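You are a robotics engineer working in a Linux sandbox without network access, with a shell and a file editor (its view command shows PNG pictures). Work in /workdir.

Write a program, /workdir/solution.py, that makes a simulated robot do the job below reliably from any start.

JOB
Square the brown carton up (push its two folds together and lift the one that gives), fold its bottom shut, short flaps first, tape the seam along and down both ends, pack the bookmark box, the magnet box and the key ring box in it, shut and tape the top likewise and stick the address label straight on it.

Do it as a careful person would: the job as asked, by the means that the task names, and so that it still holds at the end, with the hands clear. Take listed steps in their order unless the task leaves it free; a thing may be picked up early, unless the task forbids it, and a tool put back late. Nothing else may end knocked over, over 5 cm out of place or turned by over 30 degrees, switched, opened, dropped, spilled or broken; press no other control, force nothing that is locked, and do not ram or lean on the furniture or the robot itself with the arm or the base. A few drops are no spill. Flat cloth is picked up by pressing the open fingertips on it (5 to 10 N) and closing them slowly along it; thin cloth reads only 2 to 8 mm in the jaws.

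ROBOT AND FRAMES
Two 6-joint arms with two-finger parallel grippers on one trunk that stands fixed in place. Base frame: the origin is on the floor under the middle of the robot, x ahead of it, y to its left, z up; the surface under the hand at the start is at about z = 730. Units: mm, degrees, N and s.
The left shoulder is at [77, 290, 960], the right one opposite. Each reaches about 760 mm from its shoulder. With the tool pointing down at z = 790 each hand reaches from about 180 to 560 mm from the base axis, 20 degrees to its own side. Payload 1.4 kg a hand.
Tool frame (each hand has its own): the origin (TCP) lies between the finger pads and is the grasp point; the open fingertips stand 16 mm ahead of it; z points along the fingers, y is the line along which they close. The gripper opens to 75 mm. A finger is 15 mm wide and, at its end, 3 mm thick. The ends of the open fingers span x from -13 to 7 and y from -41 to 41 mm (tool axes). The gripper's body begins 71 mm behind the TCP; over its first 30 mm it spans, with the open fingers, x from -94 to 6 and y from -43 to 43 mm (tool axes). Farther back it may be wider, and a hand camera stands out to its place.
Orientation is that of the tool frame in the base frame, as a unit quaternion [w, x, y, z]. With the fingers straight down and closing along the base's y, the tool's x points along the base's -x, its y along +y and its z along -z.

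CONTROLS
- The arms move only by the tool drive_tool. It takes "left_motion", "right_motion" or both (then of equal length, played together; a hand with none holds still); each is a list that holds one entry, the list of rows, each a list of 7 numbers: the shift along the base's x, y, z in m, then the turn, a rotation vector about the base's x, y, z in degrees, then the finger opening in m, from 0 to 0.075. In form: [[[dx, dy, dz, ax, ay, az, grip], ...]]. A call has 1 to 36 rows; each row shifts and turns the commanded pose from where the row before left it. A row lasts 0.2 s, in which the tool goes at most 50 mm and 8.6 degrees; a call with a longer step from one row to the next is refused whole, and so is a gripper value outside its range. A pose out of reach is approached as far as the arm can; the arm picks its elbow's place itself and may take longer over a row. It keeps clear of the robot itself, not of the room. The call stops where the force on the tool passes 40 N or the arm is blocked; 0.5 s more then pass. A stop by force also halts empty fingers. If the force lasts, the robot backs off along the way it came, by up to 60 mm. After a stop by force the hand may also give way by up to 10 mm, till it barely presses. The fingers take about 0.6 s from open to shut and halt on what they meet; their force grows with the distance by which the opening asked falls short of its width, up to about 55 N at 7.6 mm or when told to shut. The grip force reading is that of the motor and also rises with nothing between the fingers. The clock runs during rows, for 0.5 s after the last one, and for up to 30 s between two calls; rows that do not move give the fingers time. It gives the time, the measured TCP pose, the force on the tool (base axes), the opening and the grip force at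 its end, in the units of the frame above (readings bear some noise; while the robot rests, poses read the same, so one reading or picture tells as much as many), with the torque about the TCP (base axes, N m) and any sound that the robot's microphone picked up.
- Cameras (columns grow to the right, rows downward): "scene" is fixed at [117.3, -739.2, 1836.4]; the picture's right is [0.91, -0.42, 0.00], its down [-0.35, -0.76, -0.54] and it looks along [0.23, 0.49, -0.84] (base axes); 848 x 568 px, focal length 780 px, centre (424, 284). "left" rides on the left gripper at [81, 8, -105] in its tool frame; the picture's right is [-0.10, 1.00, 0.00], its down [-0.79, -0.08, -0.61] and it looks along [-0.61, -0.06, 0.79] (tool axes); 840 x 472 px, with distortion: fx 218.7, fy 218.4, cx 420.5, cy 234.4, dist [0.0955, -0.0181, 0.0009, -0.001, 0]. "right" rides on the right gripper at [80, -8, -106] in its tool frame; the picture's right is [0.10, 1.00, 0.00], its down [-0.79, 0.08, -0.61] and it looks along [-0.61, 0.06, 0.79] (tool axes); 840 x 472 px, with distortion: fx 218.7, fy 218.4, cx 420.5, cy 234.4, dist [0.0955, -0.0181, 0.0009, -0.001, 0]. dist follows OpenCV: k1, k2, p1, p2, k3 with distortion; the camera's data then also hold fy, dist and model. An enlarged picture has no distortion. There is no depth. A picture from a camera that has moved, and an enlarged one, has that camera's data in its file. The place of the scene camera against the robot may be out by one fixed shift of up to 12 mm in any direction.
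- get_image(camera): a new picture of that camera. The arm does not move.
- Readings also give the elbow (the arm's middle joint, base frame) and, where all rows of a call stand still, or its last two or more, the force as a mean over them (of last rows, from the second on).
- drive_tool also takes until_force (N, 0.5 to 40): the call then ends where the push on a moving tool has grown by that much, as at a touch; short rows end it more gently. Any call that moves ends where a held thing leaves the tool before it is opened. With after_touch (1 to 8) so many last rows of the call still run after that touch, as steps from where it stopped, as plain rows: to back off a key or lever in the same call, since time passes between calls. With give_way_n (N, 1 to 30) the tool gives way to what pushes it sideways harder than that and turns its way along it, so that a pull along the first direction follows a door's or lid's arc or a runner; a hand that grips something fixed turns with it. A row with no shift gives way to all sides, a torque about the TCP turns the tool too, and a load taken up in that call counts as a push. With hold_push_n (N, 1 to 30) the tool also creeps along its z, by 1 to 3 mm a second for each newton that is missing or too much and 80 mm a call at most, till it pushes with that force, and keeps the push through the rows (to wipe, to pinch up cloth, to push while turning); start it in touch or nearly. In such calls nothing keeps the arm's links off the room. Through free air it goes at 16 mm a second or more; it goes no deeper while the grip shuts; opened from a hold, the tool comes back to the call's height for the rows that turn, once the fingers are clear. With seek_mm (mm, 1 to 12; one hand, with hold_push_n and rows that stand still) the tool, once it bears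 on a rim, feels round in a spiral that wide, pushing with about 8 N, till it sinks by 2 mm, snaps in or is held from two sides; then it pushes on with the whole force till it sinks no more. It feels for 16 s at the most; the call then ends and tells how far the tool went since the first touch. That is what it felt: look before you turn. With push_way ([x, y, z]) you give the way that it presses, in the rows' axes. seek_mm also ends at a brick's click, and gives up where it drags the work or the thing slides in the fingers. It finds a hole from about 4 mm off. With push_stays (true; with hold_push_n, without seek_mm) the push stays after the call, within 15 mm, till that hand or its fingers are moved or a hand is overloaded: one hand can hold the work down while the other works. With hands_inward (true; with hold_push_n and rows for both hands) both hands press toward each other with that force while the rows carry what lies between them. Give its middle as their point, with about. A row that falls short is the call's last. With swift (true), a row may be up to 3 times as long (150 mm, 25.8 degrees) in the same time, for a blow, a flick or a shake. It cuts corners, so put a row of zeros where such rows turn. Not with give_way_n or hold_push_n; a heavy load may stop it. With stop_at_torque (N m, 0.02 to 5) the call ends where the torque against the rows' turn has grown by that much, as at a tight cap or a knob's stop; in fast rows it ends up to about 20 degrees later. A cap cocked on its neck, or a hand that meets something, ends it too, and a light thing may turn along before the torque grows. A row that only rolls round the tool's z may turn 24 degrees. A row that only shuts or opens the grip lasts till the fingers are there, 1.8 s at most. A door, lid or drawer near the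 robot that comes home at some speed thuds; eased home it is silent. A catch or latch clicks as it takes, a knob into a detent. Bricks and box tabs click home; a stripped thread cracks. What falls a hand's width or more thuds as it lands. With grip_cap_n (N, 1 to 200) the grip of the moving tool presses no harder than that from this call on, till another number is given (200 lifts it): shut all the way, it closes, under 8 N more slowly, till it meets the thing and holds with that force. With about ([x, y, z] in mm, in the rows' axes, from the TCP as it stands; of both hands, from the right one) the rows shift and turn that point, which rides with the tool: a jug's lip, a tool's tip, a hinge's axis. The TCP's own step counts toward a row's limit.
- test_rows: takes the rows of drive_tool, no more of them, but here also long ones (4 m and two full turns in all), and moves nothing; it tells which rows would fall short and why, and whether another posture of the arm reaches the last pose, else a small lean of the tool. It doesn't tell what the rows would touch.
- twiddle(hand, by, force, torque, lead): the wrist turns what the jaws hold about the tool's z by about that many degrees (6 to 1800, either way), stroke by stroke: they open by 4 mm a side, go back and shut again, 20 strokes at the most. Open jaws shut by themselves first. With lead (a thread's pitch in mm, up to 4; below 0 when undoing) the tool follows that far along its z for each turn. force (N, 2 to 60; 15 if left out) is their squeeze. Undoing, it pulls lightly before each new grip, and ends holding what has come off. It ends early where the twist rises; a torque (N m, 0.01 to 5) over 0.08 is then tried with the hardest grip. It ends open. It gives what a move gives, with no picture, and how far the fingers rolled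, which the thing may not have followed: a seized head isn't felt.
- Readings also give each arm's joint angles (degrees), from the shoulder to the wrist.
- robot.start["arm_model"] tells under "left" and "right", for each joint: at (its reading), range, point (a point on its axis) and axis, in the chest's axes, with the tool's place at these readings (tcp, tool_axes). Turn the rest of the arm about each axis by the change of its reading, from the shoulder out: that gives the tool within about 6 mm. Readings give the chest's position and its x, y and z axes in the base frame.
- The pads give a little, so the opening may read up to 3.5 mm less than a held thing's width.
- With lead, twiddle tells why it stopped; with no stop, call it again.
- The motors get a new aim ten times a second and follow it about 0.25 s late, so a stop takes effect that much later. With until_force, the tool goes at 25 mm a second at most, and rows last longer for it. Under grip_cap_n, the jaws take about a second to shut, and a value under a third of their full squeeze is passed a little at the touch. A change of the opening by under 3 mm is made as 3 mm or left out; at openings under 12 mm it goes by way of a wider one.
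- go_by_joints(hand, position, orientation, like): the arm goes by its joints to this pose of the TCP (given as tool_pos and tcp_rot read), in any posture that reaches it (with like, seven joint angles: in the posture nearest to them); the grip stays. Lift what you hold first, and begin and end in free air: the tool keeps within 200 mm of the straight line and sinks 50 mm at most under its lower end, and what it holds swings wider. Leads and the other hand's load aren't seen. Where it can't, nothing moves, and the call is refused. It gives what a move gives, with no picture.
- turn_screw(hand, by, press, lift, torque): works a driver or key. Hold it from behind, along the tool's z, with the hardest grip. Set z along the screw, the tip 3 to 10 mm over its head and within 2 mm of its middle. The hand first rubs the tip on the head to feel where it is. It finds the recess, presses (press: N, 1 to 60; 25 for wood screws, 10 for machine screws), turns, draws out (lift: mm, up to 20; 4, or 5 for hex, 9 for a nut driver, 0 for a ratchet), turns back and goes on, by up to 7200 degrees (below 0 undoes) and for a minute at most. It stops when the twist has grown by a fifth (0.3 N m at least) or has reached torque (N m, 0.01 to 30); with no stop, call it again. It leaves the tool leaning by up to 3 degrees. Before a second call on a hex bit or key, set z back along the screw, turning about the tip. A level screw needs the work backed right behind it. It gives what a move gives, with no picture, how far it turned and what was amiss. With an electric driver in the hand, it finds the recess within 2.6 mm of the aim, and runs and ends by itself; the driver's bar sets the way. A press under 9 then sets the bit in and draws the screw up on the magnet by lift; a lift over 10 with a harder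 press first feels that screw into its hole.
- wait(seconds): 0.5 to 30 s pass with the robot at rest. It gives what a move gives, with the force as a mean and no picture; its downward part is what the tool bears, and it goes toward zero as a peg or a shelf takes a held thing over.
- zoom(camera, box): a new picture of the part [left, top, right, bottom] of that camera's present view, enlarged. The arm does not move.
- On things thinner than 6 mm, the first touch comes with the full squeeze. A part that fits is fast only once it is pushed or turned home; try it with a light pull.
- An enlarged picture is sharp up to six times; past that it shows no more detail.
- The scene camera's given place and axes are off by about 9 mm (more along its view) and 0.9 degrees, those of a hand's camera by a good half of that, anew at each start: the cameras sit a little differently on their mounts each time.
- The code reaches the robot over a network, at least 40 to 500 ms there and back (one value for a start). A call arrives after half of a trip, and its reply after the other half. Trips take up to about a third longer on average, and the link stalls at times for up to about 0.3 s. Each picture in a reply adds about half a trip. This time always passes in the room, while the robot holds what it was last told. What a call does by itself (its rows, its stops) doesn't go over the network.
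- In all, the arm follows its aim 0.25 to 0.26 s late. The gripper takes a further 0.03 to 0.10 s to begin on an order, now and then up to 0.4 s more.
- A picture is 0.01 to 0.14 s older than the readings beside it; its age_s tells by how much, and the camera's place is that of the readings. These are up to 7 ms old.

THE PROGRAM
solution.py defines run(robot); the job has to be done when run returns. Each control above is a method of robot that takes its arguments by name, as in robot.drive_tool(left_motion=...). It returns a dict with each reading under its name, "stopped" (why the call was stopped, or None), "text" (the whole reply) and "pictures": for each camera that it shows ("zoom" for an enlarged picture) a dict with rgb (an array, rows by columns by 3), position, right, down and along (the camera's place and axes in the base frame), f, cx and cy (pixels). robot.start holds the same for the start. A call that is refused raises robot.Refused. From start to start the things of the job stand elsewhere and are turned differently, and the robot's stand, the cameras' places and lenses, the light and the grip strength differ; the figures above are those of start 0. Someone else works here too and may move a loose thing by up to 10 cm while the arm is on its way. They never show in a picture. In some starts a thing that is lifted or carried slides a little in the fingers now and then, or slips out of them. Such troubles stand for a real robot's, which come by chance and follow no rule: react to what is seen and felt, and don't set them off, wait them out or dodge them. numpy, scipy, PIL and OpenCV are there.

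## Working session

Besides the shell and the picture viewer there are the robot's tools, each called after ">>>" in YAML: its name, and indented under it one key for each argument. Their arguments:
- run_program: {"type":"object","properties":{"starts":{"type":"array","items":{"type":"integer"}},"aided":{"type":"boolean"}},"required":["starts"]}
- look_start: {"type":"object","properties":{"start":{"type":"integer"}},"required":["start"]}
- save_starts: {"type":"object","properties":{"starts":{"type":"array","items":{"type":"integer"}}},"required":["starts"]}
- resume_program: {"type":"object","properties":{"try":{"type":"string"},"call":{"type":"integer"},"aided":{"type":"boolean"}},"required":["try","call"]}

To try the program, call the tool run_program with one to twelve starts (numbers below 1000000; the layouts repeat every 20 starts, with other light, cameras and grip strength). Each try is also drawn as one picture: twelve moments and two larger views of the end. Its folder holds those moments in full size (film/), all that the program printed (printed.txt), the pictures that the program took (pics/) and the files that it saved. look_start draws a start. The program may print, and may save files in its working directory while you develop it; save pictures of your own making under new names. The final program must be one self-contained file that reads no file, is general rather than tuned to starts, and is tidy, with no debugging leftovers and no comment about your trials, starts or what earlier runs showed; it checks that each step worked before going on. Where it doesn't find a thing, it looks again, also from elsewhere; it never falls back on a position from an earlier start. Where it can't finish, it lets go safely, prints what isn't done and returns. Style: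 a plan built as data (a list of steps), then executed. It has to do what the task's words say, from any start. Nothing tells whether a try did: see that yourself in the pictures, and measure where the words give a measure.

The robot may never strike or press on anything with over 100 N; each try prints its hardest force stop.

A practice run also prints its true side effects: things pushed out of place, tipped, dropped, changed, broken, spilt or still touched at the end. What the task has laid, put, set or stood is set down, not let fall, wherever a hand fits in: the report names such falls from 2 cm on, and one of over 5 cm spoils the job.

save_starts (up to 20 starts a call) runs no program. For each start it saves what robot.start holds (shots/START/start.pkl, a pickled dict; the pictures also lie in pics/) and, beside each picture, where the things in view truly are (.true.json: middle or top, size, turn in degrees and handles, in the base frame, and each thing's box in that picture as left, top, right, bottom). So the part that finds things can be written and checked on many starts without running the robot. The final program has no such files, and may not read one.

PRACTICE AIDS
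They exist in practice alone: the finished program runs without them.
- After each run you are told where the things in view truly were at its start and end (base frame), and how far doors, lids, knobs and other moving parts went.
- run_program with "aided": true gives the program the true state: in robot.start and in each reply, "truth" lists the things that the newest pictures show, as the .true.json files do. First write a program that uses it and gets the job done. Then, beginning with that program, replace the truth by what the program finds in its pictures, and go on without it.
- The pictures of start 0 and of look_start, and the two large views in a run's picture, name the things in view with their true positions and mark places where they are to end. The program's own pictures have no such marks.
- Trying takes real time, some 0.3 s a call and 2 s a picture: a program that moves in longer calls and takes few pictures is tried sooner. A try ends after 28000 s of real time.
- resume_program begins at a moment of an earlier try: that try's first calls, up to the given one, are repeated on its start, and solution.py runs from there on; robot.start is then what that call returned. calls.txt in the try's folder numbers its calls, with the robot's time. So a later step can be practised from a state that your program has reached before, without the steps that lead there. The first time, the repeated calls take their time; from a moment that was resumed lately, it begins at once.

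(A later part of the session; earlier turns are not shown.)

```bash
cd /workdir; cp fin/h_open.py /tmp/h_open_old.py; cat dev/ed.py; cat > /tmp/e.py <<'EOF'
import re
f='/workdir/fin/h_open.py'; s=open(f).read()
def cut(a,b,new=''):
    global s
    i=s.index(a); j=s.index(b,i); s=s[:i]+new+s[j:]
s=s.replace('''LOOSE_SHEAR = 8.5  # from here on, pushing the folds together opens the carton
''','''FLAT_WIDTH = 380
LOOSE_SHEAR = 14  # from here on, a light push on the folds opens the carton
''')
cut('def layer_hold','def fold_stop')
s=s.replace("turn @ (-0.4 * tilt, 10, 0), turn @ rx(-30) @","turn @ (-0.4 * tilt, 12, 0), turn @ rx(-35) @")
cut('def fold_lift','def push_moments','''def fold_edge(carton, tilt):
    """The same hand with its lower fingertip on the table, beside the flat carton."""
    turn = rz(carton.yaw)
    return tip_at(carton.left_fold() + turn @ (0, -FLAT_WIDTH - 14, 0), turn @ rx(40) @ leaning(0, tilt), 26.0, TIP - (0, 13, 0))


''')
cut('def push_moments','def drag_tip','''def push_moments(carton, tilt):
    ends = [fold_push(carton, tilt, OVER_SHEAR), fold_push(carton, tilt, OPEN_SHEAR, (0, -30, 60))]
    return [{RIGHT: aim} for aim in (fold_edge(carton, tilt).up(5), fold_edge(carton, tilt).up(70), *ends)]


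def opening_ease(job, carton, stand, floor):
    """The margin for opening the carton where it lies, and for raising it from there to where it is to stand."""
    least = min(-2 * job.things["table"].overhang([fold_stop(carton, 0).point]) - 10, job.space(carton, CARTON),
                job.space(carton.sheared(OPEN_SHEAR), CARTON) - 10, job.space(carton.sheared(112), CARTON) - 10)
    for moments in (stop_moments, push_moments):
        if least > floor:
            least = min(least, best_tilt(job, partial(moments, carton), floor)[1])
    if least > floor:
        ways = raisings(carton.sheared(OPEN_SHEAR), stand, few=True)
        least = min(least, best(ways, lambda way, low: raising_ease(job, way, max(low, floor)), least)[1])
    return least


''')
cut('def prise','    unloaded =','''def squeeze(job, stop, tilt):
    """Pushes hard on the flat carton's folds and lifts the right one. They give only if both fingertips meet the very creases."""
    rig, across = job.rig, rz(job.carton.yaw)[:, 1]
    rig.move({RIGHT: fold_edge(job.carton, tilt).up(15)})
    rig.settle(RIGHT)
    beside = rig.feel_down(RIGHT, 30).up(7.5)

    def pushes(*stages):
        for shear, force in stages:
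            yield {LEFT: stop.pushing(-force * across - 4 * UP),
                   RIGHT: beside.moved(14 * across + rz(job.carton.yaw) @ (swung(shear) - swung(2))).pushing(force * across)}

    for _ in range(8):
        rig.move({LEFT: stop, RIGHT: beside}, speed=5, loose=True)
        rig.settle(RIGHT)
        for stages in (((2, 2), (2, 5), (4, 8)), ((4, 12), (5, job.fold_force))):
            rig.move(*pushes(*stages), speed=3, loose=True)
            slip = FLAT_WIDTH - (rig[LEFT].here().point - rig[RIGHT].here().point) @ across
            if slip > 11:
                break
        else:
            rig.move(*pushes((8, job.fold_force), (12, 12), (18, 7), (22, 5)), speed=4, loose=True)
            job.fold_force += 3
            return
        rig.move(*pushes((2, 0)), speed=3, loose=True)
        beside = beside.up(-2.5 if slip > 30 else 4)
    raise Trouble("the carton's folds are not caught between the hands")


def push_folds(job):
    """Pushes the two folds together, lifting the right one, and bends the carton past square."""
    rig = job.rig
    stop_tilt, tilt = (best_tilt(job, partial(moments, job.carton))[0] for moments in (stop_moments, push_moments))
    job.approach(CARTON, {LEFT: fold_stop(job.carton, stop_tilt).up(70),
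                          RIGHT: fold_push(job.carton, tilt, job.carton.shear, (0, -30, 70))}, ["shear"])
    carton, across = job.carton, rz(job.carton.yaw)[:, 1]
    fold = partial(fold_push, carton, tilt)
    rig.move({LEFT: fold_stop(carton, stop_tilt).up(15)})
    rig.settle(LEFT)
    stop = rig.feel_down(LEFT, 30).moved(-12 * across)
    first, way = carton.shear, [{RIGHT: fold(carton.shear, (0, -30, 12))}]
    if first < LOOSE_SHEAR:
        squeeze(job, stop, tilt)
        first = 27
    else:
        rig.move(way[0], {RIGHT: fold(first, (0, -30, 5))})
    for shear in np.linspace(first, 88, 6):
        way.append({LEFT: stop.pushing(-np.interp(shear, (40, 88), (3, 0)) * across - 3 * UP),
                    RIGHT: fold(shear, (0, np.interp(shear, (30, 88), (14, 5)), 2))})
        rig.move(way[-1], speed=8, loose=True)
        if norm(rig[RIGHT].here().point - rig[RIGHT].aim.point) > 30:
            rig.move(*way[::-1], speed=12, loose=True)
            raise Trouble("the carton's folds do not give")
''')
cut('        for _ in range(4):\n            lay_ready','        push_folds(job)','        lay_ready(job)\n')
open(f,'w').write(s)
f='/workdir/fin/f_job.py'; s=open(f).read()
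s=s.replace('''        self.holding = False  # whether the left''','''        self.fold_force = 17  # with which the flat carton's folds are pushed next
        self.holding = False  # whether the left''')
open(f,'w').write(s)
EOF
python3 /tmp/e.py; sed -i 's/dict(holding=False, /dict(fold_force=17, holding=False, /' dev/hook.py; cd dev; ./bld stop=5; V=1 timeout 550 python3 dry3.py 1 5 1 4 5 18 9 3 | cut -c1-330
```

```text
import os
def sub(f,a,b):
    f=f if '/' in f else '/workdir/fin/'+[n for n in sorted(os.listdir('/workdir/fin')) if n.startswith(f)][0]
    s=open(f).read(); assert s.count(a)==1,(f,s.count(a),a); open(f,'w').write(s.replace(a,b))
1 FAIL 3 Trouble('there is no room to stand the carton') square_up:2174 lay_ready:2088 standing_places:2193 39c 7p 2s lttgr:41@340,-620,35 mttg:64
4 FAIL 3 Trouble("the carton's folds are not caught between the hands") square_up:2175 push_folds:2148 squeeze:2132 84c 11p 3s lttgr:41@340,-660,35 mttg:56
5 FAIL 3 Trouble("the carton's folds are not caught between the hands") square_up:2175 push_folds:2148 squeeze:2132 80c 13p 9s lttgr:41@340,-660,35 mttg:62 otc:11@356,-250,0(7s) stc:59 stc:53
18 FAIL 3 Trouble("the carton's folds are not caught between the hands") square_up:2175 push_folds:2148 squeeze:2132 93c 15p 11s lttgr:39@360,-620,35 mttg:64 otc:11@380,-150,12(8s) stc:53 stc:63
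9 FAIL 3 Trouble("the carton's folds are not caught between the hands") square_up:2175 push_folds:2148 squeeze:2132 93c 15p 12s lttgr:41@320,-620,35 mttg:64 otc:11@348,-110,0(10s) stc:33 stc:57
3 FAIL 3 Trouble("the carton's folds are not caught between the hands") square_up:2175 push_folds:2148 squeeze:2132 93c 15p 13s lttgr:41@340,-620,35 mttg:64 otc:15@380,-230,-8(10s) stc:29 stc:73
```

```bash
cd /workdir/dev; python3 - <<'EOF'
from ed import sub
sub('/workdir/dev/dry3.py',"_choose=mod.choose;","""def _squeeze(job,stop,tilt):
    y=rz(job.carton.yaw)[:,1]; job.rig.move({LEFT:stop.pushing(-20*y),RIGHT:fold_edge(job.carton,tilt).up(10).pushing(20*y)})
mod.squeeze=_squeeze
_choose=mod.choose;""")
EOF
./bld stop=4 tries=2
```

```text
(no output)
```

>>> run_program:
  starts: [4,5,18,29,11,3]
  aided: true

```text
start 4: the program ran to its end; ended at 294 s after 153 calls; force stops 0; side effects: none; picture: runs/094_start4/film.png
truly, at the start (base frame, mm): brown carton middle [379.0, -208.0, 732.0], turned -102.0 degrees; bookmark box middle [258.0, 106.0, 742.0], turned -116.0 degrees; brown carton inside top [336.0, -199.0, 813.0], turned -102.0 degrees; magnet box middle [443.0, 44.0, 746.0], turned 67.0 degrees; key ring box middle [224.0, -41.0, 744.0], turned 67.0 degrees; address label middle [553.0, 64.0, 805.0], turned -77.0 degrees; brown carton left bottom flap middle [300.0, -161.0, 738.0], turned to 0.0 degrees (shut 90.0, open 0.0); brown carton left wall middle [386.0, -179.0, 738.0], turned to 2.0 degrees (shut 90.0, open 0.0); brown carton front bottom flap middle [290.0, -189.0, 732.0], turned to 0.0 degrees (shut 90.0, open 0.0); chipboard gift tag middle [240.0, 540.0, 761.0], turned -7.0 degrees; kitchen scale tare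 button middle [265.0, 624.0, 779.0], slid to -0.0 (shut 0.0, open 2.0); brown carton back bottom flap middle [256.0, -345.0, 741.0], turned to 0.0 degrees (shut 90.0, open 0.0); brown carton back wall middle [345.0, -365.0, 741.0], turned to 178.0 degrees (shut 90.0, open 0.0); brown carton left top flap middle [471.0, -197.0, 738.0], turned to 0.0 degrees (shut 90.0, open 0.0); brown carton front top flap middle [468.0, -228.0, 732.0], turned to 0.0 degrees (shut 90.0, open 0.0); brown carton right bottom flap middle [254.0, -376.0, 735.0], turned to -0.0 degrees (shut 90.0, open 0.0)
truly, at the end (base frame, mm): brown carton middle [377.0, -180.0, 732.0], turned -102.0 degrees; bookmark box middle [284.0, 170.0, 742.0], turned -180.0 degrees; brown carton inside top [334.0, -171.0, 813.0], turned -102.0 degrees; magnet box middle [449.0, 169.0, 746.0], turned -150.0 degrees; key ring box middle [225.0, 265.0, 774.0], turned 0.0 degrees; address label middle [553.0, 64.0, 805.0], turned -77.0 degrees; chipboard gift tag middle [240.0, 540.0, 761.0], turned -7.0 degrees; brown carton right bottom flap middle [252.0, -347.0, 735.0], turned to 0.1 degrees (shut 90.0, open 0.0); brown carton back bottom flap middle [255.0, -317.0, 741.0], turned to 0.3 degrees (shut 90.0, open 0.0); teal tape gun middle [347.0, -658.0, 759.0], turned 35.0 degrees; brown carton right wall middle [338.0, -366.0, 735.0], turned to 2.0 degrees (shut 90.0, open 0.0); brown carton back wall middle [344.0, -336.0, 741.0], turned to 178.0 degrees (shut 90.0, open 0.0); brown carton right top flap middle [423.0, -384.0, 735.0], turned to 0.4 degrees (shut 90.0, open 0.0); brown carton back top flap middle [433.0, -355.0, 741.0], turned to -0.0 degrees (shut 90.0, open 0.0)
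truly, parts that move: brown carton left bottom flap turns from 90 (shut) to 0 (open) degrees: 0 at the start, 0 to 0 on the way, 0 at the end; brown carton left wall turns from 90 (shut) to 0 (open) degrees: 2 at the start, 2 to 6.6 on the way, 2 at the end; brown carton front bottom flap turns from 90 (shut) to 0 (open) degrees: 0 at the start, 0 to 0.2 on the way, 0.2 at the end; kitchen scale tare button slides from 0 (shut) to 2 (open) mm: -0 at the start, -0 to -0 on the way, -0 at the end; brown carton back bottom flap turns from 90 (shut) to 0 (open) degrees: 0 at the start, 0 to 0.3 on the way, 0.3 at the end; brown carton back wall turns from 90 (shut) to 0 (open) degrees: 178 at the start, 173.4 to 178 on the way, 178 at the end; brown carton left top flap turns from 90 (shut) to 0 (open) degrees: 0 at the start, 0 to 0 on the way, 0 at the end; brown carton front top flap turns from 90 (shut) to 0 (open) degrees: 0 at the start, 0 to 0.7 on the way, 0.7 at the end

start 5: the program ran to its end; ended at 345 s after 182 calls; force stops 0; side effects: none; picture: runs/094_start5/film.png
truly, at the start (base frame, mm): brown carton middle [334.0, -268.0, 732.0], turned -97.0 degrees; bookmark box middle [234.0, -16.0, 742.0], turned 101.0 degrees; brown carton inside top [290.0, -263.0, 813.0], turned -97.0 degrees; magnet box middle [324.0, -22.0, 746.0], turned 102.0 degrees; key ring box middle [281.0, 121.0, 744.0], turned 172.0 degrees; address label middle [431.0, 93.0, 805.0], turned -87.0 degrees; brown carton left wall middle [338.0, -239.0, 738.0], turned to 2.0 degrees (shut 90.0, open 0.0); brown carton front bottom flap middle [243.0, -257.0, 732.0], turned to 0.0 degrees (shut 90.0, open 0.0); brown carton left bottom flap middle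 [251.0, -227.0, 738.0], turned to 0.0 degrees (shut 90.0, open 0.0); brown carton back wall middle [313.0, -427.0, 741.0], turned to 178.0 degrees (shut 90.0, open 0.0); brown carton left top flap middle [425.0, -250.0, 738.0], turned to 0.0 degrees (shut 90.0, open 0.0); brown carton back bottom flap middle [223.0, -415.0, 741.0], turned to 0.0 degrees (shut 90.0, open 0.0); brown carton front top flap middle [425.0, -280.0, 732.0], turned to 0.0 degrees (shut 90.0, open 0.0); brown carton right wall middle [309.0, -457.0, 735.0], turned to 2.0 degrees (shut 90.0, open 0.0); brown carton back top flap middle [404.0, -439.0, 741.0], turned to 0.0 degrees (shut 90.0, open 0.0); brown carton right bottom flap middle [223.0, -446.0, 735.0], turned to -0.0 degrees (shut 90.0, open 0.0)
truly, at the end (base frame, mm): brown carton middle [341.0, -230.0, 732.0], turned -92.0 degrees; bookmark box middle [269.0, 265.0, 772.0], turned 179.0 degrees; brown carton inside top [297.0, -228.0, 813.0], turned -92.0 degrees; magnet box middle [244.0, 349.0, 776.0], turned 180.0 degrees; key ring box middle [281.0, 121.0, 744.0], turned 172.0 degrees; address label middle [431.0, 93.0, 805.0], turned -87.0 degrees; chipboard gift tag middle [240.0, 540.0, 761.0], turned -7.0 degrees; kitchen scale tare button middle [265.0, 624.0, 779.0], slid to -0.0 (shut 0.0, open 2.0); brown carton right bottom flap middle [246.0, -416.0, 735.0], turned to 0.0 degrees (shut 90.0, open 0.0); brown carton back bottom flap middle [243.0, -386.0, 741.0], turned to 0.1 degrees (shut 90.0, open 0.0); kitchen scale middle [210.0, 710.0, 769.0], turned 0.0 degrees; brown carton right wall middle [333.0, -420.0, 735.0], turned to 2.0 degrees (shut 90.0, open 0.0); brown carton back wall middle [334.0, -390.0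, 741.0], turned to 178.0 degrees (shut 90.0, open 0.0); teal tape gun middle [347.0, -659.0, 759.0], turned 35.0 degrees; brown carton right top flap middle [420.0, -424.0, 735.0], turned to 0.0 degrees (shut 90.0, open 0.0); brown carton back top flap middle [426.0, -394.0, 741.0], turned to 0.1 degrees (shut 90.0, open 0.0)
truly, parts that move: brown carton left wall turns from 90 (shut) to 0 (open) degrees: 2 at the start, 2 to 15 on the way, 2 at the end; brown carton front bottom flap turns from 90 (shut) to 0 (open) degrees: 0 at the start, 0 to 0 on the way, 0 at the end; brown carton left bottom flap turns from 90 (shut) to 0 (open) degrees: 0 at the start, 0 to 0.1 on the way, 0.1 at the end; brown carton back wall turns from 90 (shut) to 0 (open) degrees: 178 at the start, 165 to 178 on the way, 178 at the end; brown carton left top flap turns from 90 (shut) to 0 (open) degrees: 0 at the start, 0 to 0.1 on the way, 0.1 at the end; brown carton back bottom flap turns from 90 (shut) to 0 (open) degrees: 0 at the start, 0 to 0.1 on the way, 0.1 at the end; brown carton front top flap turns from 90 (shut) to 0 (open) degrees: 0 at the start, 0 to 0 on the way, 0 at the end; brown carton right wall turns from 90 (shut) to 0 (open) degrees: 2 at the start, 2 to 15 on the way, 2 at the end

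start 18: the program ran to its end; ended at 372 s after 197 calls; force stops 0; side effects: none; picture: runs/094_start18/film.png
truly, at the start (base frame, mm): brown carton middle [329.0, -267.0, 732.0], turned -84.0 degrees; bookmark box middle [264.0, 142.0, 742.0], turned -30.0 degrees; brown carton inside top [285.0, -271.0, 813.0], turned -84.0 degrees; magnet box middle [403.0, -23.0, 746.0], turned 31.0 degrees; key ring box middle [253.0, -82.0, 744.0], turned 53.0 degrees; address label middle [554.0, -7.0, 805.0], turned -65.0 degrees; brown carton back wall middle [345.0, -426.0, 741.0], turned to 178.0 degrees (shut 90.0, open 0.0); brown carton back bottom flap middle [254.0, -435.0, 741.0], turned to 0.0 degrees (shut 90.0, open 0.0); brown carton back top flap middle [436.0, -417.0, 741.0], turned to 0.0 degrees (shut 90.0, open 0.0); brown carton left wall middle [326.0, -237.0, 738.0], turned to 2.0 degrees (shut 90.0, open 0.0); brown carton front bottom flap middle [238.0, -276.0, 732.0], turned to 0.0 degrees (shut 90.0, open 0.0); brown carton front top flap middle [420.0, -257.0, 732.0], turned to 0.0 degrees (shut 90.0, open 0.0); brown carton left bottom flap middle [239.0, -245.0, 738.0], turned to 0.0 degrees (shut 90.0, open 0.0); brown carton left top flap middle [413.0, -228.0, 738.0], turned to 0.0 degrees (shut 90.0, open 0.0); teal tape gun middle [368.0, -621.0, 759.0], turned 2.0 degrees; leaflet middle [651.0, -356.0, 863.0], turned -93.0 degrees
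truly, at the end (base frame, mm): brown carton middle [345.0, -105.0, 732.0], turned -86.0 degrees; bookmark box middle [271.0, 168.0, 742.0], turned 0.0 degrees; brown carton inside top [301.0, -108.0, 813.0], turned -86.0 degrees; magnet box middle [434.0, 169.0, 746.0], turned 0.0 degrees; key ring box middle [225.0, 262.0, 774.0], turned 1.0 degrees; teal tape gun middle [367.0, -625.0, 759.0], turned 35.0 degrees; brown carton back bottom flap middle [265.0, -271.0, 741.0], turned to 0.0 degrees (shut 90.0, open 0.0); brown carton right wall middle [358.0, -295.0, 735.0], turned to 2.0 degrees (shut 90.0, open 0.0); brown carton back wall middle [356.0, -265.0, 741.0], turned to 178.0 degrees (shut 90.0, open 0.0)
truly, parts that move: brown carton back wall turns from 90 (shut) to 0 (open) degrees: 178 at the start, 163.2 to 178 on the way, 178 at the end; brown carton back bottom flap turns from 90 (shut) to 0 (open) degrees: 0 at the start, 0 to 0 on the way, 0 at the end; brown carton back top flap turns from 90 (shut) to 0 (open) degrees: 0 at the start, 0 to 0 on the way, 0 at the end; brown carton left wall turns from 90 (shut) to 0 (open) degrees: 2 at the start, 2 to 16.8 on the way, 2 at the end; brown carton front bottom flap turns from 90 (shut) to 0 (open) degrees: 0 at the start, 0 to 0 on the way, 0 at the end; brown carton front top flap turns from 90 (shut) to 0 (open) degrees: 0 at the start, 0 to 0 on the way, 0 at the end; brown carton left bottom flap turns from 90 (shut) to 0 (open) degrees: 0 at the start, 0 to 0 on the way, 0 at the end; brown carton left top flap turns from 90 (shut) to 0 (open) degrees: 0 at the start, 0 to 0 on the way, 0 at the end

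start 29: the program ran to its end; ended at 449 s after 206 calls; force stops 0; side effects: none; picture: runs/094_start29/film.png
truly, at the start (base frame, mm): brown carton middle [399.0, -212.0, 732.0], turned -83.0 degrees; bookmark box middle [338.0, 107.0, 742.0], turned -168.0 degrees; brown carton inside top [355.0, -217.0, 813.0], turned -83.0 degrees; magnet box middle [382.0, -41.0, 746.0], turned 1.0 degrees; key ring box middle [235.0, -62.0, 744.0], turned 22.0 degrees; address label middle [558.0, 3.0, 805.0], turned -88.0 degrees; brown carton left bottom flap middle [309.0, -192.0, 738.0], turned to 0.0 degrees (shut 90.0, open 0.0); brown carton front bottom flap middle [309.0, -223.0, 732.0], turned to 0.0 degrees (shut 90.0, open 0.0); brown carton left wall middle [396.0, -182.0, 738.0], turned to 2.0 degrees (shut 90.0, open 0.0); brown carton back bottom flap middle [328.0, -381.0, 741.0], turned to 0.0 degrees (shut 90.0, open 0.0); brown carton back wall middle [419.0, -370.0, 741.0], turned to 178.0 degrees (shut 90.0, open 0.0); brown carton right bottom flap middle [335.0, -411.0, 735.0], turned to -0.0 degrees (shut 90.0, open 0.0); brown carton left top flap middle [483.0, -171.0, 738.0], turned to 0.0 degrees (shut 90.0, open 0.0); brown carton front top flap middle [490.0, -201.0, 732.0], turned to 0.0 degrees (shut 90.0, open 0.0); brown carton right wall middle [422.0, -400.0, 735.0], turned to 2.0 degrees (shut 90.0, open 0.0); brown carton back top flap middle [509.0, -359.0, 741.0], turned to 0.0 degrees (shut 90.0, open 0.0)
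truly, at the end (base frame, mm): brown carton middle [379.0, -162.0, 732.0], turned -76.0 degrees; bookmark box middle [268.0, 170.0, 742.0], turned -180.0 degrees; brown carton inside top [336.0, -172.0, 813.0], turned -76.0 degrees; magnet box middle [435.0, 171.0, 746.0], turned 0.0 degrees; address label middle [558.0, 3.0, 805.0], turned -88.0 degrees; teal tape gun middle [329.0, -623.0, 759.0], turned 36.0 degrees; brown carton right bottom flap middle [338.0, -367.0, 735.0], turned to 0.0 degrees (shut 90.0, open 0.0); brown carton back bottom flap middle [328.0, -339.0, 741.0], turned to 0.2 degrees (shut 90.0, open 0.0); brown carton right wall middle [423.0, -347.0, 735.0], turned to 2.0 degrees (shut 90.0, open 0.0); brown carton back wall middle [416.0, -317.0, 741.0], turned to 178.0 degrees (shut 90.0, open 0.0)
truly, parts that move: brown carton left bottom flap turns from 90 (shut) to 0 (open) degrees: 0 at the start, 0 to 0.1 on the way, 0.1 at the end; brown carton front bottom flap turns from 90 (shut) to 0 (open) degrees: 0 at the start, 0 to 0 on the way, 0 at the end; brown carton left wall turns from 90 (shut) to 0 (open) degrees: 2 at the start, 2 to 14.7 on the way, 2 at the end; brown carton back bottom flap turns from 90 (shut) to 0 (open) degrees: 0 at the start, 0 to 0.2 on the way, 0.2 at the end; brown carton back wall turns from 90 (shut) to 0 (open) degrees: 178 at the start, 165.3 to 178 on the way, 178 at the end; brown carton right bottom flap turns from 90 (shut) to 0 (open) degrees: -0 at the start, -0.1 to -0 on the way, 0 at the end; brown carton left top flap turns from 90 (shut) to 0 (open) degrees: 0 at the start, 0 to 0 on the way, 0 at the end; brown carton front top flap turns from 90 (shut) to 0 (open) degrees: 0 at the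 start, 0 to 0 on the way, 0 at the end

start 11: the program ran to its end; ended at 349 s after 177 calls; force stops 0; side effects: none; picture: runs/094_start11/film.png
truly, at the start (base frame, mm): brown carton middle [500.0, -170.0, 732.0], turned -90.0 degrees; bookmark box middle [482.0, 166.0, 742.0], turned 4.0 degrees; brown carton inside top [455.0, -170.0, 813.0], turned -90.0 degrees; magnet box middle [557.0, 7.0, 746.0], turned -1.0 degrees; key ring box middle [346.0, 85.0, 744.0], turned 92.0 degrees; address label middle [675.0, 70.0, 805.0], turned -90.0 degrees; brown carton left bottom flap middle [413.0, -140.0, 738.0], turned to 0.0 degrees (shut 90.0, open 0.0); chipboard gift tag middle [220.0, 590.0, 761.0], turned 6.0 degrees; brown carton front bottom flap middle [409.0, -170.0, 732.0], turned to 0.0 degrees (shut 90.0, open 0.0); chipboard gift tag middle [390.0, 590.0, 761.0], turned -7.0 degrees; brown carton back bottom flap middle [409.0, -330.0, 741.0], turned to 0.0 degrees (shut 90.0, open 0.0); brown carton left wall middle [500.0, -140.0, 738.0], turned to 2.0 degrees (shut 90.0, open 0.0); brown carton right bottom flap middle [413.0, -360.0, 735.0], turned to -0.0 degrees (shut 90.0, open 0.0); kitchen scale tare button middle [415.0, 674.0, 779.0], slid to -0.0 (shut 0.0, open 2.0); brown carton back wall middle [500.0, -330.0, 741.0], turned to 178.0 degrees (shut 90.0, open 0.0); brown carton right wall middle [500.0, -360.0, 735.0], turned to 2.0 degrees (shut 90.0, open 0.0)
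truly, at the end (base frame, mm): brown carton middle [444.0, -140.0, 732.0], turned -90.0 degrees; bookmark box middle [482.0, 166.0, 742.0], turned 4.0 degrees; brown carton inside top [399.0, -139.0, 813.0], turned -90.0 degrees; magnet box middle [640.0, 220.0, 746.0], turned 1.0 degrees; key ring box middle [343.0, 208.0, 744.0], turned -150.0 degrees; address label middle [675.0, 70.0, 805.0], turned -90.0 degrees; teal tape gun middle [430.0, -614.0, 759.0], turned 36.0 degrees; brown carton back bottom flap middle [351.0, -299.0, 741.0], turned to 0.1 degrees (shut 90.0, open 0.0); brown carton back wall middle [443.0, -299.0, 741.0], turned to 177.9 degrees (shut 90.0, open 0.0)
truly, parts that move: brown carton left bottom flap turns from 90 (shut) to 0 (open) degrees: 0 at the start, 0 to 0 on the way, 0 at the end; brown carton front bottom flap turns from 90 (shut) to 0 (open) degrees: 0 at the start, 0 to 0 on the way, 0 at the end; brown carton back bottom flap turns from 90 (shut) to 0 (open) degrees: 0 at the start, 0 to 0.1 on the way, 0.1 at the end; brown carton left wall turns from 90 (shut) to 0 (open) degrees: 2 at the start, 2 to 17 on the way, 2.1 at the end; brown carton right bottom flap turns from 90 (shut) to 0 (open) degrees: -0 at the start, -0 to 0.1 on the way, 0 at the end; kitchen scale tare button slides from 0 (shut) to 2 (open) mm: -0 at the start, -0 to -0 on the way, -0 at the end; brown carton back wall turns from 90 (shut) to 0 (open) degrees: 178 at the start, 163 to 178 on the way, 177.9 at the end; brown carton right wall turns from 90 (shut) to 0 (open) degrees: 2 at the start, 2 to 17 on the way, 2.1 at the end

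start 3: the program ran to its end; ended at 370 s after 203 calls; force stops 0; side effects: none; picture: runs/094_start3/film.png
truly, at the start (base frame, mm): brown carton middle [402.0, -186.0, 732.0], turned -97.0 degrees; bookmark box middle [434.0, 128.0, 742.0], turned 64.0 degrees; brown carton inside top [358.0, -180.0, 813.0], turned -97.0 degrees; magnet box middle [391.0, -8.0, 746.0], turned 178.0 degrees; key ring box middle [268.0, 52.0, 744.0], turned 111.0 degrees; address label middle [547.0, 83.0, 805.0], turned -87.0 degrees; brown carton front bottom flap middle [312.0, -175.0, 732.0], turned to 0.0 degrees (shut 90.0, open 0.0); brown carton left bottom flap middle [319.0, -145.0, 738.0], turned to 0.0 degrees (shut 90.0, open 0.0); brown carton left wall middle [406.0, -156.0, 738.0], turned to 2.0 degrees (shut 90.0, open 0.0); brown carton back bottom flap middle [292.0, -333.0, 741.0], turned to 0.0 degrees (shut 90.0, open 0.0); brown carton back wall middle [383.0, -345.0, 741.0], turned to 178.0 degrees (shut 90.0, open 0.0); brown carton right bottom flap middle [292.0, -364.0, 735.0], turned to -0.0 degrees (shut 90.0, open 0.0); brown carton right wall middle [379.0, -375.0, 735.0], turned to 2.0 degrees (shut 90.0, open 0.0); brown carton left top flap middle [493.0, -167.0, 738.0], turned to 0.0 degrees (shut 90.0, open 0.0); brown carton front top flap middle [493.0, -197.0, 732.0], turned to 0.0 degrees (shut 90.0, open 0.0); brown carton back top flap middle [474.0, -356.0, 741.0], turned to 0.0 degrees (shut 90.0, open 0.0)
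truly, at the end (base frame, mm): brown carton middle [391.0, -179.0, 732.0], turned -95.0 degrees; brown carton inside top [346.0, -175.0, 813.0], turned -95.0 degrees; magnet box middle [434.0, 219.0, 746.0], turned -180.0 degrees; address label middle [547.0, 83.0, 805.0], turned -87.0 degrees; teal tape gun middle [331.0, -615.0, 759.0], turned 37.0 degrees; brown carton back bottom flap middle [285.0, -330.0, 745.0], turned to 0.0 degrees (shut 90.0, open 0.0); brown carton back wall middle [376.0, -338.0, 745.0], turned to 176.5 degrees (shut 90.0, open 0.0); brown carton back top flap middle [467.0, -346.0, 745.0], turned to 0.0 degrees (shut 90.0, open 0.0)
truly, parts that move: brown carton front bottom flap turns from 90 (shut) to 0 (open) degrees: 0 at the start, 0 to 0 on the way, 0 at the end; brown carton left bottom flap turns from 90 (shut) to 0 (open) degrees: 0 at the start, 0 to 0.3 on the way, 0.3 at the end; brown carton left wall turns from 90 (shut) to 0 (open) degrees: 2 at the start, 2 to 20.1 on the way, 3.5 at the end; brown carton back bottom flap turns from 90 (shut) to 0 (open) degrees: 0 at the start, 0 to 0 on the way, 0 at the end; brown carton back wall turns from 90 (shut) to 0 (open) degrees: 178 at the start, 159.9 to 178 on the way, 176.5 at the end; brown carton right bottom flap turns from 90 (shut) to 0 (open) degrees: -0 at the start, -0 to -0 on the way, 0 at the end; brown carton right wall turns from 90 (shut) to 0 (open) degrees: 2 at the start, 2 to 20.1 on the way, 3.5 at the end; brown carton left top flap turns from 90 (shut) to 0 (open) degrees: 0 at the start, 0 to 0 on the way, 0 at the end
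```

```bash
cd /workdir/dev; ./S 94; for s in 4 5; do ./T 094_start$s 3 | grep -v drag | head -36; done
```

```text
094_start11: last step 3 FAILED cpu 43 rej 0
    Trying to square the carton up: the carton's folds do not give.
    Trying to square the carton up: the carton's folds do not give.
094_start18: last step 3 FAILED cpu 57 rej 2
    About to set the boxes aside: the key ring box has moved.
    Trying to square the carton up: the carton's folds do not give.
    Trying to square the carton up: the carton's folds do not give.
094_start29: last step 3 FAILED cpu 54 rej 0
    Trying to square the carton up: the carton's folds do not give.
    Trying to square the carton up: the carton's folds do not give.
094_start3: last step 3 FAILED cpu 57 rej 0
    Trying to square the carton up: the carton's folds do not give.
    Trying to square the carton up: the carton's folds do not give.
094_start4: last step 3 FAILED cpu 40 rej 0
    Trying to square the carton up: right hand out of reach, approached as far as the arm can: row 1 (row 1: the arm would meet the robot's body.
    Trying to square the carton up: right hand out of reach, approached as far as the arm can: row 1 (row 1: the arm would meet the robot's body.
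094_start5: last step 3 FAILED cpu 51 rej 1
    Trying to square the carton up: the carton's folds do not give.
    Trying to square the carton up: the carton's folds do not give.
== 3 square the carton up
  see carton p36 m0.91/2064 [361,-287,737] y-13 err[-1,0,0]~2 sh2 fl[0,0,0,0] 
#134 push_folds/m L[394,-88,746] F[-1,1,0] g0 
#136 push_folds/f L[395,-89,731] F[0,0,1] g0  >>  6: the force on the tool changed by as much as was asked
#137 squeeze/m R[319,-477,754] F[0,0,0] g26 
#140 squeeze/f R[319,-475,741] F[0,-1,0] g26  >>  5: the force on the tool changed by as much as was asked
#141 squeeze/m L[396,-99,731] F[-1,2,1] g0 R[320,-475,747] F[0,0,-1] g26 c[362,-288,736] w2 b:0,0,0,0
#143 squeeze/m L[394,-101,731] F[2,6,3] g0 d[-10,-10,4] R[324,-460,754] F[-1,-8,-1] g27 d[-4,23,10] c[364,-288,739] w2 b:0,0,0,0
#144 squeeze/m L[394,-102,731] F[2,12,5] g0 d[-18,-28,22] R[323,-459,754] F[-2,-7,0] g27 d[-8,48,27] c[364,-288,740] w2 b:0,0,0,0 t:0,0,0,0 >> right h
PRINT Trying to square the carton up: right hand out of reach, approached as far as the arm can: row 1 (row 1: the arm would meet the robot's body.
#145 free_hands:3063 
#146 back_off/m L[372,-82,823] F[0,3,-1] g25 c[348,-276,788] w7 b:0,0,0,0
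#147 back_off/m R[319,-447,758] F[-1,-3,-1] g26  >> right hand out of reach, approached as far as the arm can: row 1 (row 1: the arm would meet the ro
#148 park/t L[192,483,1036] F[0,-1,-1] g75 c[361,-258,736] w2 b:0,0,0,0 t:0,0,1,-0 >> heard: thud
#150 view_from/t R[319,-434,766] F[0,1,0] g75  >> right hand out of reach, approached as far as the arm can: row 1 (row 1: the arm would meet the robo
PRINT Trying to square the carton up: right hand out of reach, approached as far as the arm can: row 1 (row 1: the arm would meet the robot's body.
== 3 FAILED call 150 cpu 1
== 3 square the carton up
  see carton p34 m0.81/2912 [326,-344,738] y-7 err[2,4,2]~2 sh3 fl[0,0,0,0] 
  see carton p36 m0.85/2768 [338,-277,738] y-3 err[0,3,2]~2 sh3 fl[0,0,0,0] 
  see carton p38 m0.96/2048 [343,-278,738] y-4 err[5,1,2]~2 sh3 fl[0,0,0,0] 
#138 push_folds/m L[348,-77,747] F[-1,1,1] g0 
#141 push_folds/f L[344,-77,732] F[1,2,2] g0  >>  6: the force on the tool changed by as much as was asked
#142 squeeze/m R[330,-473,753] F[0,0,1] g26 
#145 squeeze/f R[331,-472,741] F[-1,-2,1] g26  >>  6: the force on the tool changed by as much as was asked
#146 squeeze/m L[344,-81,730] F[-3,12,13] g0 d[-2,-5,-1] R[331,-472,748] F[1,1,-1] g26 
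#147 squeeze/m L[344,-83,731] F[-2,21,21] g0 d[-6,-16,7] R[331,-449,755] F[0,-6,-2] g26 c[338,-274,738] w2 b:0,0,0,0
#148 squeeze/m L[342,-88,734] F[1,16,3] g0 d[-7,-33,28] R[331,-448,759] F[0,-16,0] g27 d[-10,41,24] c[339,-278,741] w5 b:0,0,0,0
#149 squeeze/m L[343,-87,731] F[-2,10,12] g0 d[-5,-4,0] R[337,-449,803] F[0,-7,1] g26 d[-7,18,8] c[341,-276,762] w12 b:0,0,0,0
#150 push_folds/m L[342,-87,731] F[-1,8,11] g0 d[-3,-1,-2] R[347,-446,794] F[0,-10,0] g27 d[-11,31,9] c[346,-276,760] w13 b:0,0,0,0
#151 push_folds/m L[342,-87,731] F[-1,7,8] g0 d[-3,-1,-2] R[330,-476,749] F[0,1,1] g26 c[339,-280,736] w2 b:0,0,0,0
PRINT Trying to square the carton up: the carton's folds do not give.
#152 free_hands:3063 
#153 back_off/m L[325,-56,815] F[-1,1,-1] g25 c[338,-291,736] w2 b:0,0,0,0
#154 back_off/m R[300,-497,831] F[0,1,0] g26 
  see carton p39 m0.93/1392 [339,-286,738] y-3 err[1,5,3]~2 sh4 fl[0,0,0,0] 
  see carton p41 m0.90/2112 [347,-290,737] y-1 err[9,1,1]~2 sh3 fl[0,0,0,0] 
#166 push_folds/m L[342,-88,746] F[1,-1,1] g0 
#167 push_folds/f L[341,-87,731] F[-1,1,3] g0  >>  6: the force on the tool changed by as much as was asked
#168 squeeze/m R[341,-484,754] F[0,1,1] g26 
#170 squeeze/f R[344,-484,741] F[0,-2,2] g26  >>  6: the force on the tool changed by as much as was asked
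#171 squeeze/m L[340,-100,733] F[-1,1,1] g0 R[346,-484,746] F[0,-1,0] g26 c[338,-293,736] w2 b:0,0,0,0
#173 squeeze/m L[340,-103,733] F[0,6,5] g0 d[-4,-10,7] R[345,-469,752] F[0,-7,0] g27 c[340,-295,738] w2 b:0,0,0,0
#174 squeeze/m L[340,-106,736] F[0,18,4] g0 d[-6,-38,38] R[345,-463,757] F[1,-19,-1] g27 d[-15,50,31] c[340,-294,740] w5 b:0,0,0,0
#175 squeeze/m L[340,-101,733] F[1,5,5] g0 d[-4,-3,0] R[348,-463,800] F[0,-7,0] g26 c[342,-292,762] w13 b:0,0,0,0
#176 push_folds/m L[340,-101,732] F[-2,9,12] g0 d[-3,0,-2] R[355,-459,793] F[1,-11,0] g27 d[-10,31,10] c[345,-290,760] w15 b:0,0,0,0
#177 push_folds/m L[340,-101,733] F[0,2,3] g0 R[341,-489,746] F[0,1,0] g26 c[338,-295,736] w2 b:0,0,0,0
PRINT Trying to square the carton up: the carton's folds do not give.
== 3 FAILED call 177 cpu 13
```

```bash
cd /workdir/dev; grep -E "^#(144|147|150) " ../runs/094_start4/log.txt | cut -c1-900; grep -h -o ">> .*out of reach.*" ../runs/0[89]*/log.txt | sed -E 's/[0-9.]+/N/g' | sort | uniq -c | sort -rn | head -8 | cut -c1-420
```

```text
#144 squeeze:2122/m L[394,-102,731] F[2,12,5] g0 d[-18,-28,22] R[323,-459,754] F[-2,-7,0] g27 d[-8,48,27] c[364,-288,740] w2 b:0,0,0,0 t:0,0,0,0 >> right hand out of reach, approached as far as the arm can: row 1 (row 1: the arm would meet the robot's body; short by 9.0 mm and 3.0 degrees)
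#147 back_off:3055/m R[319,-447,758] F[-1,-3,-1] g26  >> right hand out of reach, approached as far as the arm can: row 1 (row 1: the arm would meet the robot's body; short by 4.0 mm and 1.0 degrees)
#150 view_from:1586/t R[319,-434,766] F[0,1,0] g75  >> right hand out of reach, approached as far as the arm can: row 1 (row 1: the arm would meet the robot's body; short by 40.0 mm and 7.0 degrees)
     15 >> left hand out of reach, approached as far as the arm can: row N (row N: the arm would meet the robot's body; short by N mm and N degrees)
      9 >> right hand out of reach, approached as far as the arm can: row N (row N: the arm would meet the robot's body; short by N mm and N degrees)
      4 >> left hand out of reach, approached as far as the arm can: row N (row N: the arm can't take that pose from this posture; short by N mm and N degrees)
      3 >> left hand out of reach, approached as far as the arm can: row N (row N: the arm would meet the other arm; short by N mm and N degrees)
      2 >> left hand out of reach, approached as far as the arm can: row N (row N: the arm would meet the other arm
      1 >> right hand out of reach, approached as far as the arm can: row N (row N: the arm would meet the other arm; short by N mm and N degrees) stops so far: N, the hardest at N N stopped in row N (left hand): the force on the tool passed its limit at N N (the readings are from after the 
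      1 >> right hand out of reach, approached as far as the arm can: row N (row N: the arm would meet the other arm; short by N mm and N degrees)
      1 >> right hand out of reach, approached as far as the arm can: row N (row N: the arm would meet the other arm
```

View /workdir/runs/094_start4/film.png

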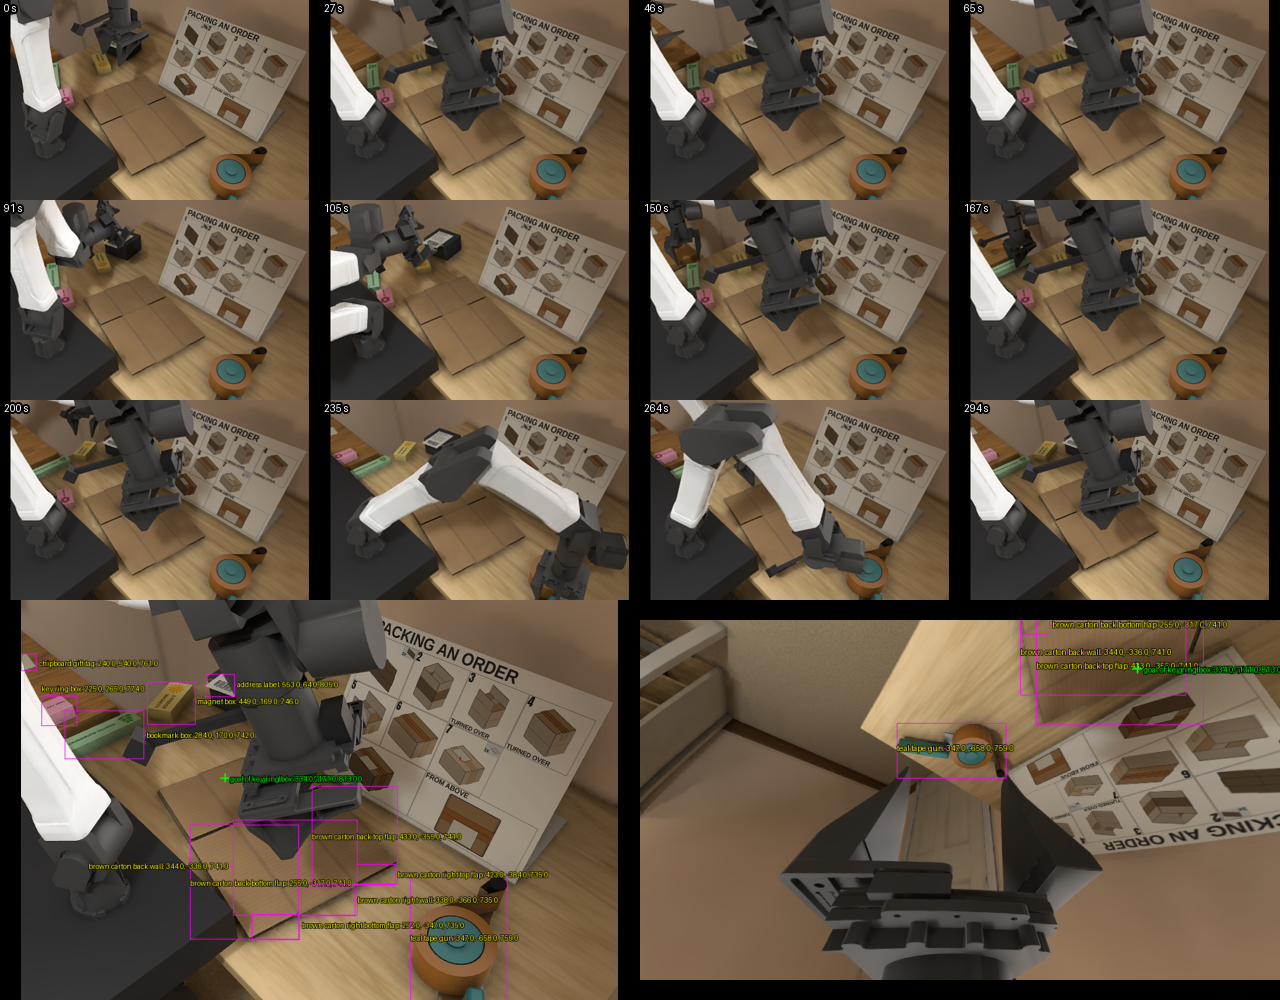

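```bash
cd /workdir/dev; python3 - <<'EOF'
from ed import sub
sub('b','''    def room(self, q, grip, own, solids):
        """The distance of the arm's bulk from the solids, and from the robot's body as the robot itself reckons it."""
        least = (gaps(own[:-5, :3], solids) - own[:-5, 3]).min()
        if (gaps(own[:-5, :3], OWN_BODY) - own[:-5, 3]).min() > 50:
            return least
        read = balls(self.hand, chain(self.hand, q - self.model.error(q)), grip)[:-5]
''','''    def room(self, q, grip, own, solids, give=0.0):
        """The distance of the arm's bulk from the solids, and from the robot's body as the robot reckons it from the command."""
        least = (gaps(own[:-5, :3], solids) - own[:-5, 3]).min()
        if not np.any(give) and (gaps(own[:-5, :3], OWN_BODY) - own[:-5, 3]).min() > 50:
            return least
        read = balls(self.hand, chain(self.hand, q - self.model.error(q) + give), grip)[:-5]
''')
sub('b','''    def command(self, aim):''','''    def give(self, q, aim):
        """How far joints and links give under the load and the push."""
        return self.torques(q, aim) * (np.degrees(1 / STIFFNESS) + self.model.flex)

    def command(self, aim):''')
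sub('b','''        give = self.torques(q, aim) * (np.degrees(1 / STIFFNESS) + self.model.flex)
        return forward(self.hand, q - self.model.error(q) + self.trim + give)''','''        return forward(self.hand, q - self.model.error(q) + self.trim + self.give(q, aim))''')
sub('b','''                least = min(least, close[depth > 26].min(), self[hand].room(q, aim.grip, own, solids))''','''                give = self[hand].give(q, aim) if any(aim.push) else 0.0
                least = min(least, close[depth > 26].min(), self[hand].room(q, aim.grip, own, solids, give))''')
sub('b','''            arm.sent = nearest.tcp, nearest.rotation
        arm.aim = aim''','''            arm.sent = nearest.tcp, nearest.rotation
        short = re.match(rf"{arm.hand} hand out of reach.*\\(row (\\d+):.* short by ([0-9.]+) mm", stop)
        if short and norm(arm.sent[0] - line[int(short[1])].tcp) > float(short[2]) + 6:  # it leans on something
            last, before = line[int(short[1])], line[int(short[1]) - 1]
            reached = last.toward(before, min(1, float(short[2]) / max(norm(last.tcp - before.tcp), 1)))
            arm.sent = reached.tcp, reached.rotation
        arm.aim = aim''')
sub('h','''    return [{LEFT: fold_stop(carton, tilt).moved(shift)} for shift in ((0, 0, 0), (0, 25, 15), (0, 0, 70))]''',
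'''    stop = fold_stop(carton, tilt)
    return [{LEFT: aim} for aim in (stop.pushing(rz(carton.yaw) @ (0, -20, 0)), stop.moved((0, 15, 15)), stop.up(70))]''')
sub('h','''    ends = [fold_push(carton, tilt, OVER_SHEAR), fold_push(carton, tilt, OPEN_SHEAR, (0, -30, 60))]
    return [{RIGHT: aim} for aim in (fold_edge(carton, tilt).up(5), fold_edge(carton, tilt).up(70), *ends)]''',
'''    beside, ends = fold_edge(carton, tilt).up(5), [fold_push(carton, tilt, OVER_SHEAR), fold_push(carton, tilt, OPEN_SHEAR, (0, -30, 60))]
    return [{RIGHT: aim} for aim in (beside, beside.up(40).pushing(rz(carton.yaw) @ (0, 20, 0)), beside.up(70), *ends)]''')
s=open('/workdir/fin/h_open.py').read()
i=s.index('def squeeze'); j=s.index('    unloaded =')
s=s[:i]+'''def squeeze(job, stop, tilt):
    """Pushes hard on the flat carton's folds and lifts the right one. They give only if both fingertips meet the very creases."""
    rig, turn = job.rig, rz(job.carton.yaw)
    rig.move({RIGHT: fold_edge(job.carton, tilt).up(15)})
    rig.settle(RIGHT)
    beside = rig.feel_down(RIGHT, 30).up(7.5)

    def pushes(*stages):
        for shear, share in stages:
            push = share * job.fold_force * turn[:, 1]
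            yield {LEFT: stop.pushing(-push - 3 * UP), RIGHT: beside.moved(turn @ (swung(shear) - swung(2) + (0, 14, 0))).pushing(push)}

    for _ in range(8):
        rig.move({LEFT: stop, RIGHT: beside}, speed=5, loose=True)
        rig.settle(RIGHT)
        for stages in (((2, 0.1), (2, 0.3), (4, 0.5)), ((4, 0.7), (5, 1))):
            rig.move(*pushes(*stages), speed=3, loose=True)
            slip = FLAT_WIDTH - (rig[LEFT].here().point - rig[RIGHT].here().point) @ turn[:, 1]
            if slip > 13:
                break
        else:
            for stage in ((12, 1), (20, 0.85), (30, 0.65), (40, 0.45)):
                rig.move(*pushes(stage), speed=5, loose=True)
                if (rig[RIGHT].aim.point - rig[RIGHT].here().point) @ turn[:, 1] < -12:  # the fold has slid in between the fingers
                    break
            return stage[0]
        rig.move(*pushes((2, 0)), speed=3, loose=True)
        beside = beside.up(-2.5 if slip > 30 else 4)
    raise Trouble("the carton's folds are not caught between the hands")


def push_folds(job):
    """Pushes the two folds together, lifting the right one, and bends the carton past square."""
    rig = job.rig
    stop_tilt, tilt = (best_tilt(job, partial(moments, job.carton))[0] for moments in (stop_moments, push_moments))
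    job.approach(CARTON, {LEFT: fold_stop(job.carton, stop_tilt).up(70),
                          RIGHT: fold_push(job.carton, tilt, job.carton.shear, (0, -30, 70))}, ["shear"])
    carton, across = job.carton, rz(job.carton.yaw)[:, 1]
    fold = partial(fold_push, carton, tilt)
    rig.move({LEFT: fold_stop(carton, stop_tilt).up(15)})
    rig.settle(LEFT)
    stop = rig.feel_down(LEFT, 30).moved(-11 * across).up(0.5)
    rig.move({LEFT: rig[LEFT].aim.up(4)}, {LEFT: stop.up(3)}, {LEFT: stop}, speed=4)
    first, way = carton.shear, [{RIGHT: fold(carton.shear, (0, -30, 12))}]
    if first < LOOSE_SHEAR:
        first = squeeze(job, stop, tilt) + 8
    else:
        rig.move(way[0], {RIGHT: fold(first, (0, -30, 5))})
    for shear in np.linspace(first, 88, 6):
        push = np.interp(shear, (20, 45, 75), (0.45, 0.2, 0)) * job.fold_force * across
        way.append({LEFT: stop.pushing(-push - 3 * UP), RIGHT: fold(shear, (0, np.interp(shear, (45, 88), (12, 5)), 2)).pushing(push)})
        rig.move(way[-1], speed=8, loose=True)
        if norm(rig[RIGHT].here().point - rig[RIGHT].aim.point) > 40:
            rig.move(*way[::-1], {LEFT: stop.up(4)}, {LEFT: stop.moved(25 * across).up(8)}, speed=12, loose=True)
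            job.fold_force += 3
            raise Trouble("the carton's folds do not give")
'''+s[j:]
open('/workdir/fin/h_open.py','w').write(s)
EOF
./bld stop=4 tries=2
```

```text
(no output)
```

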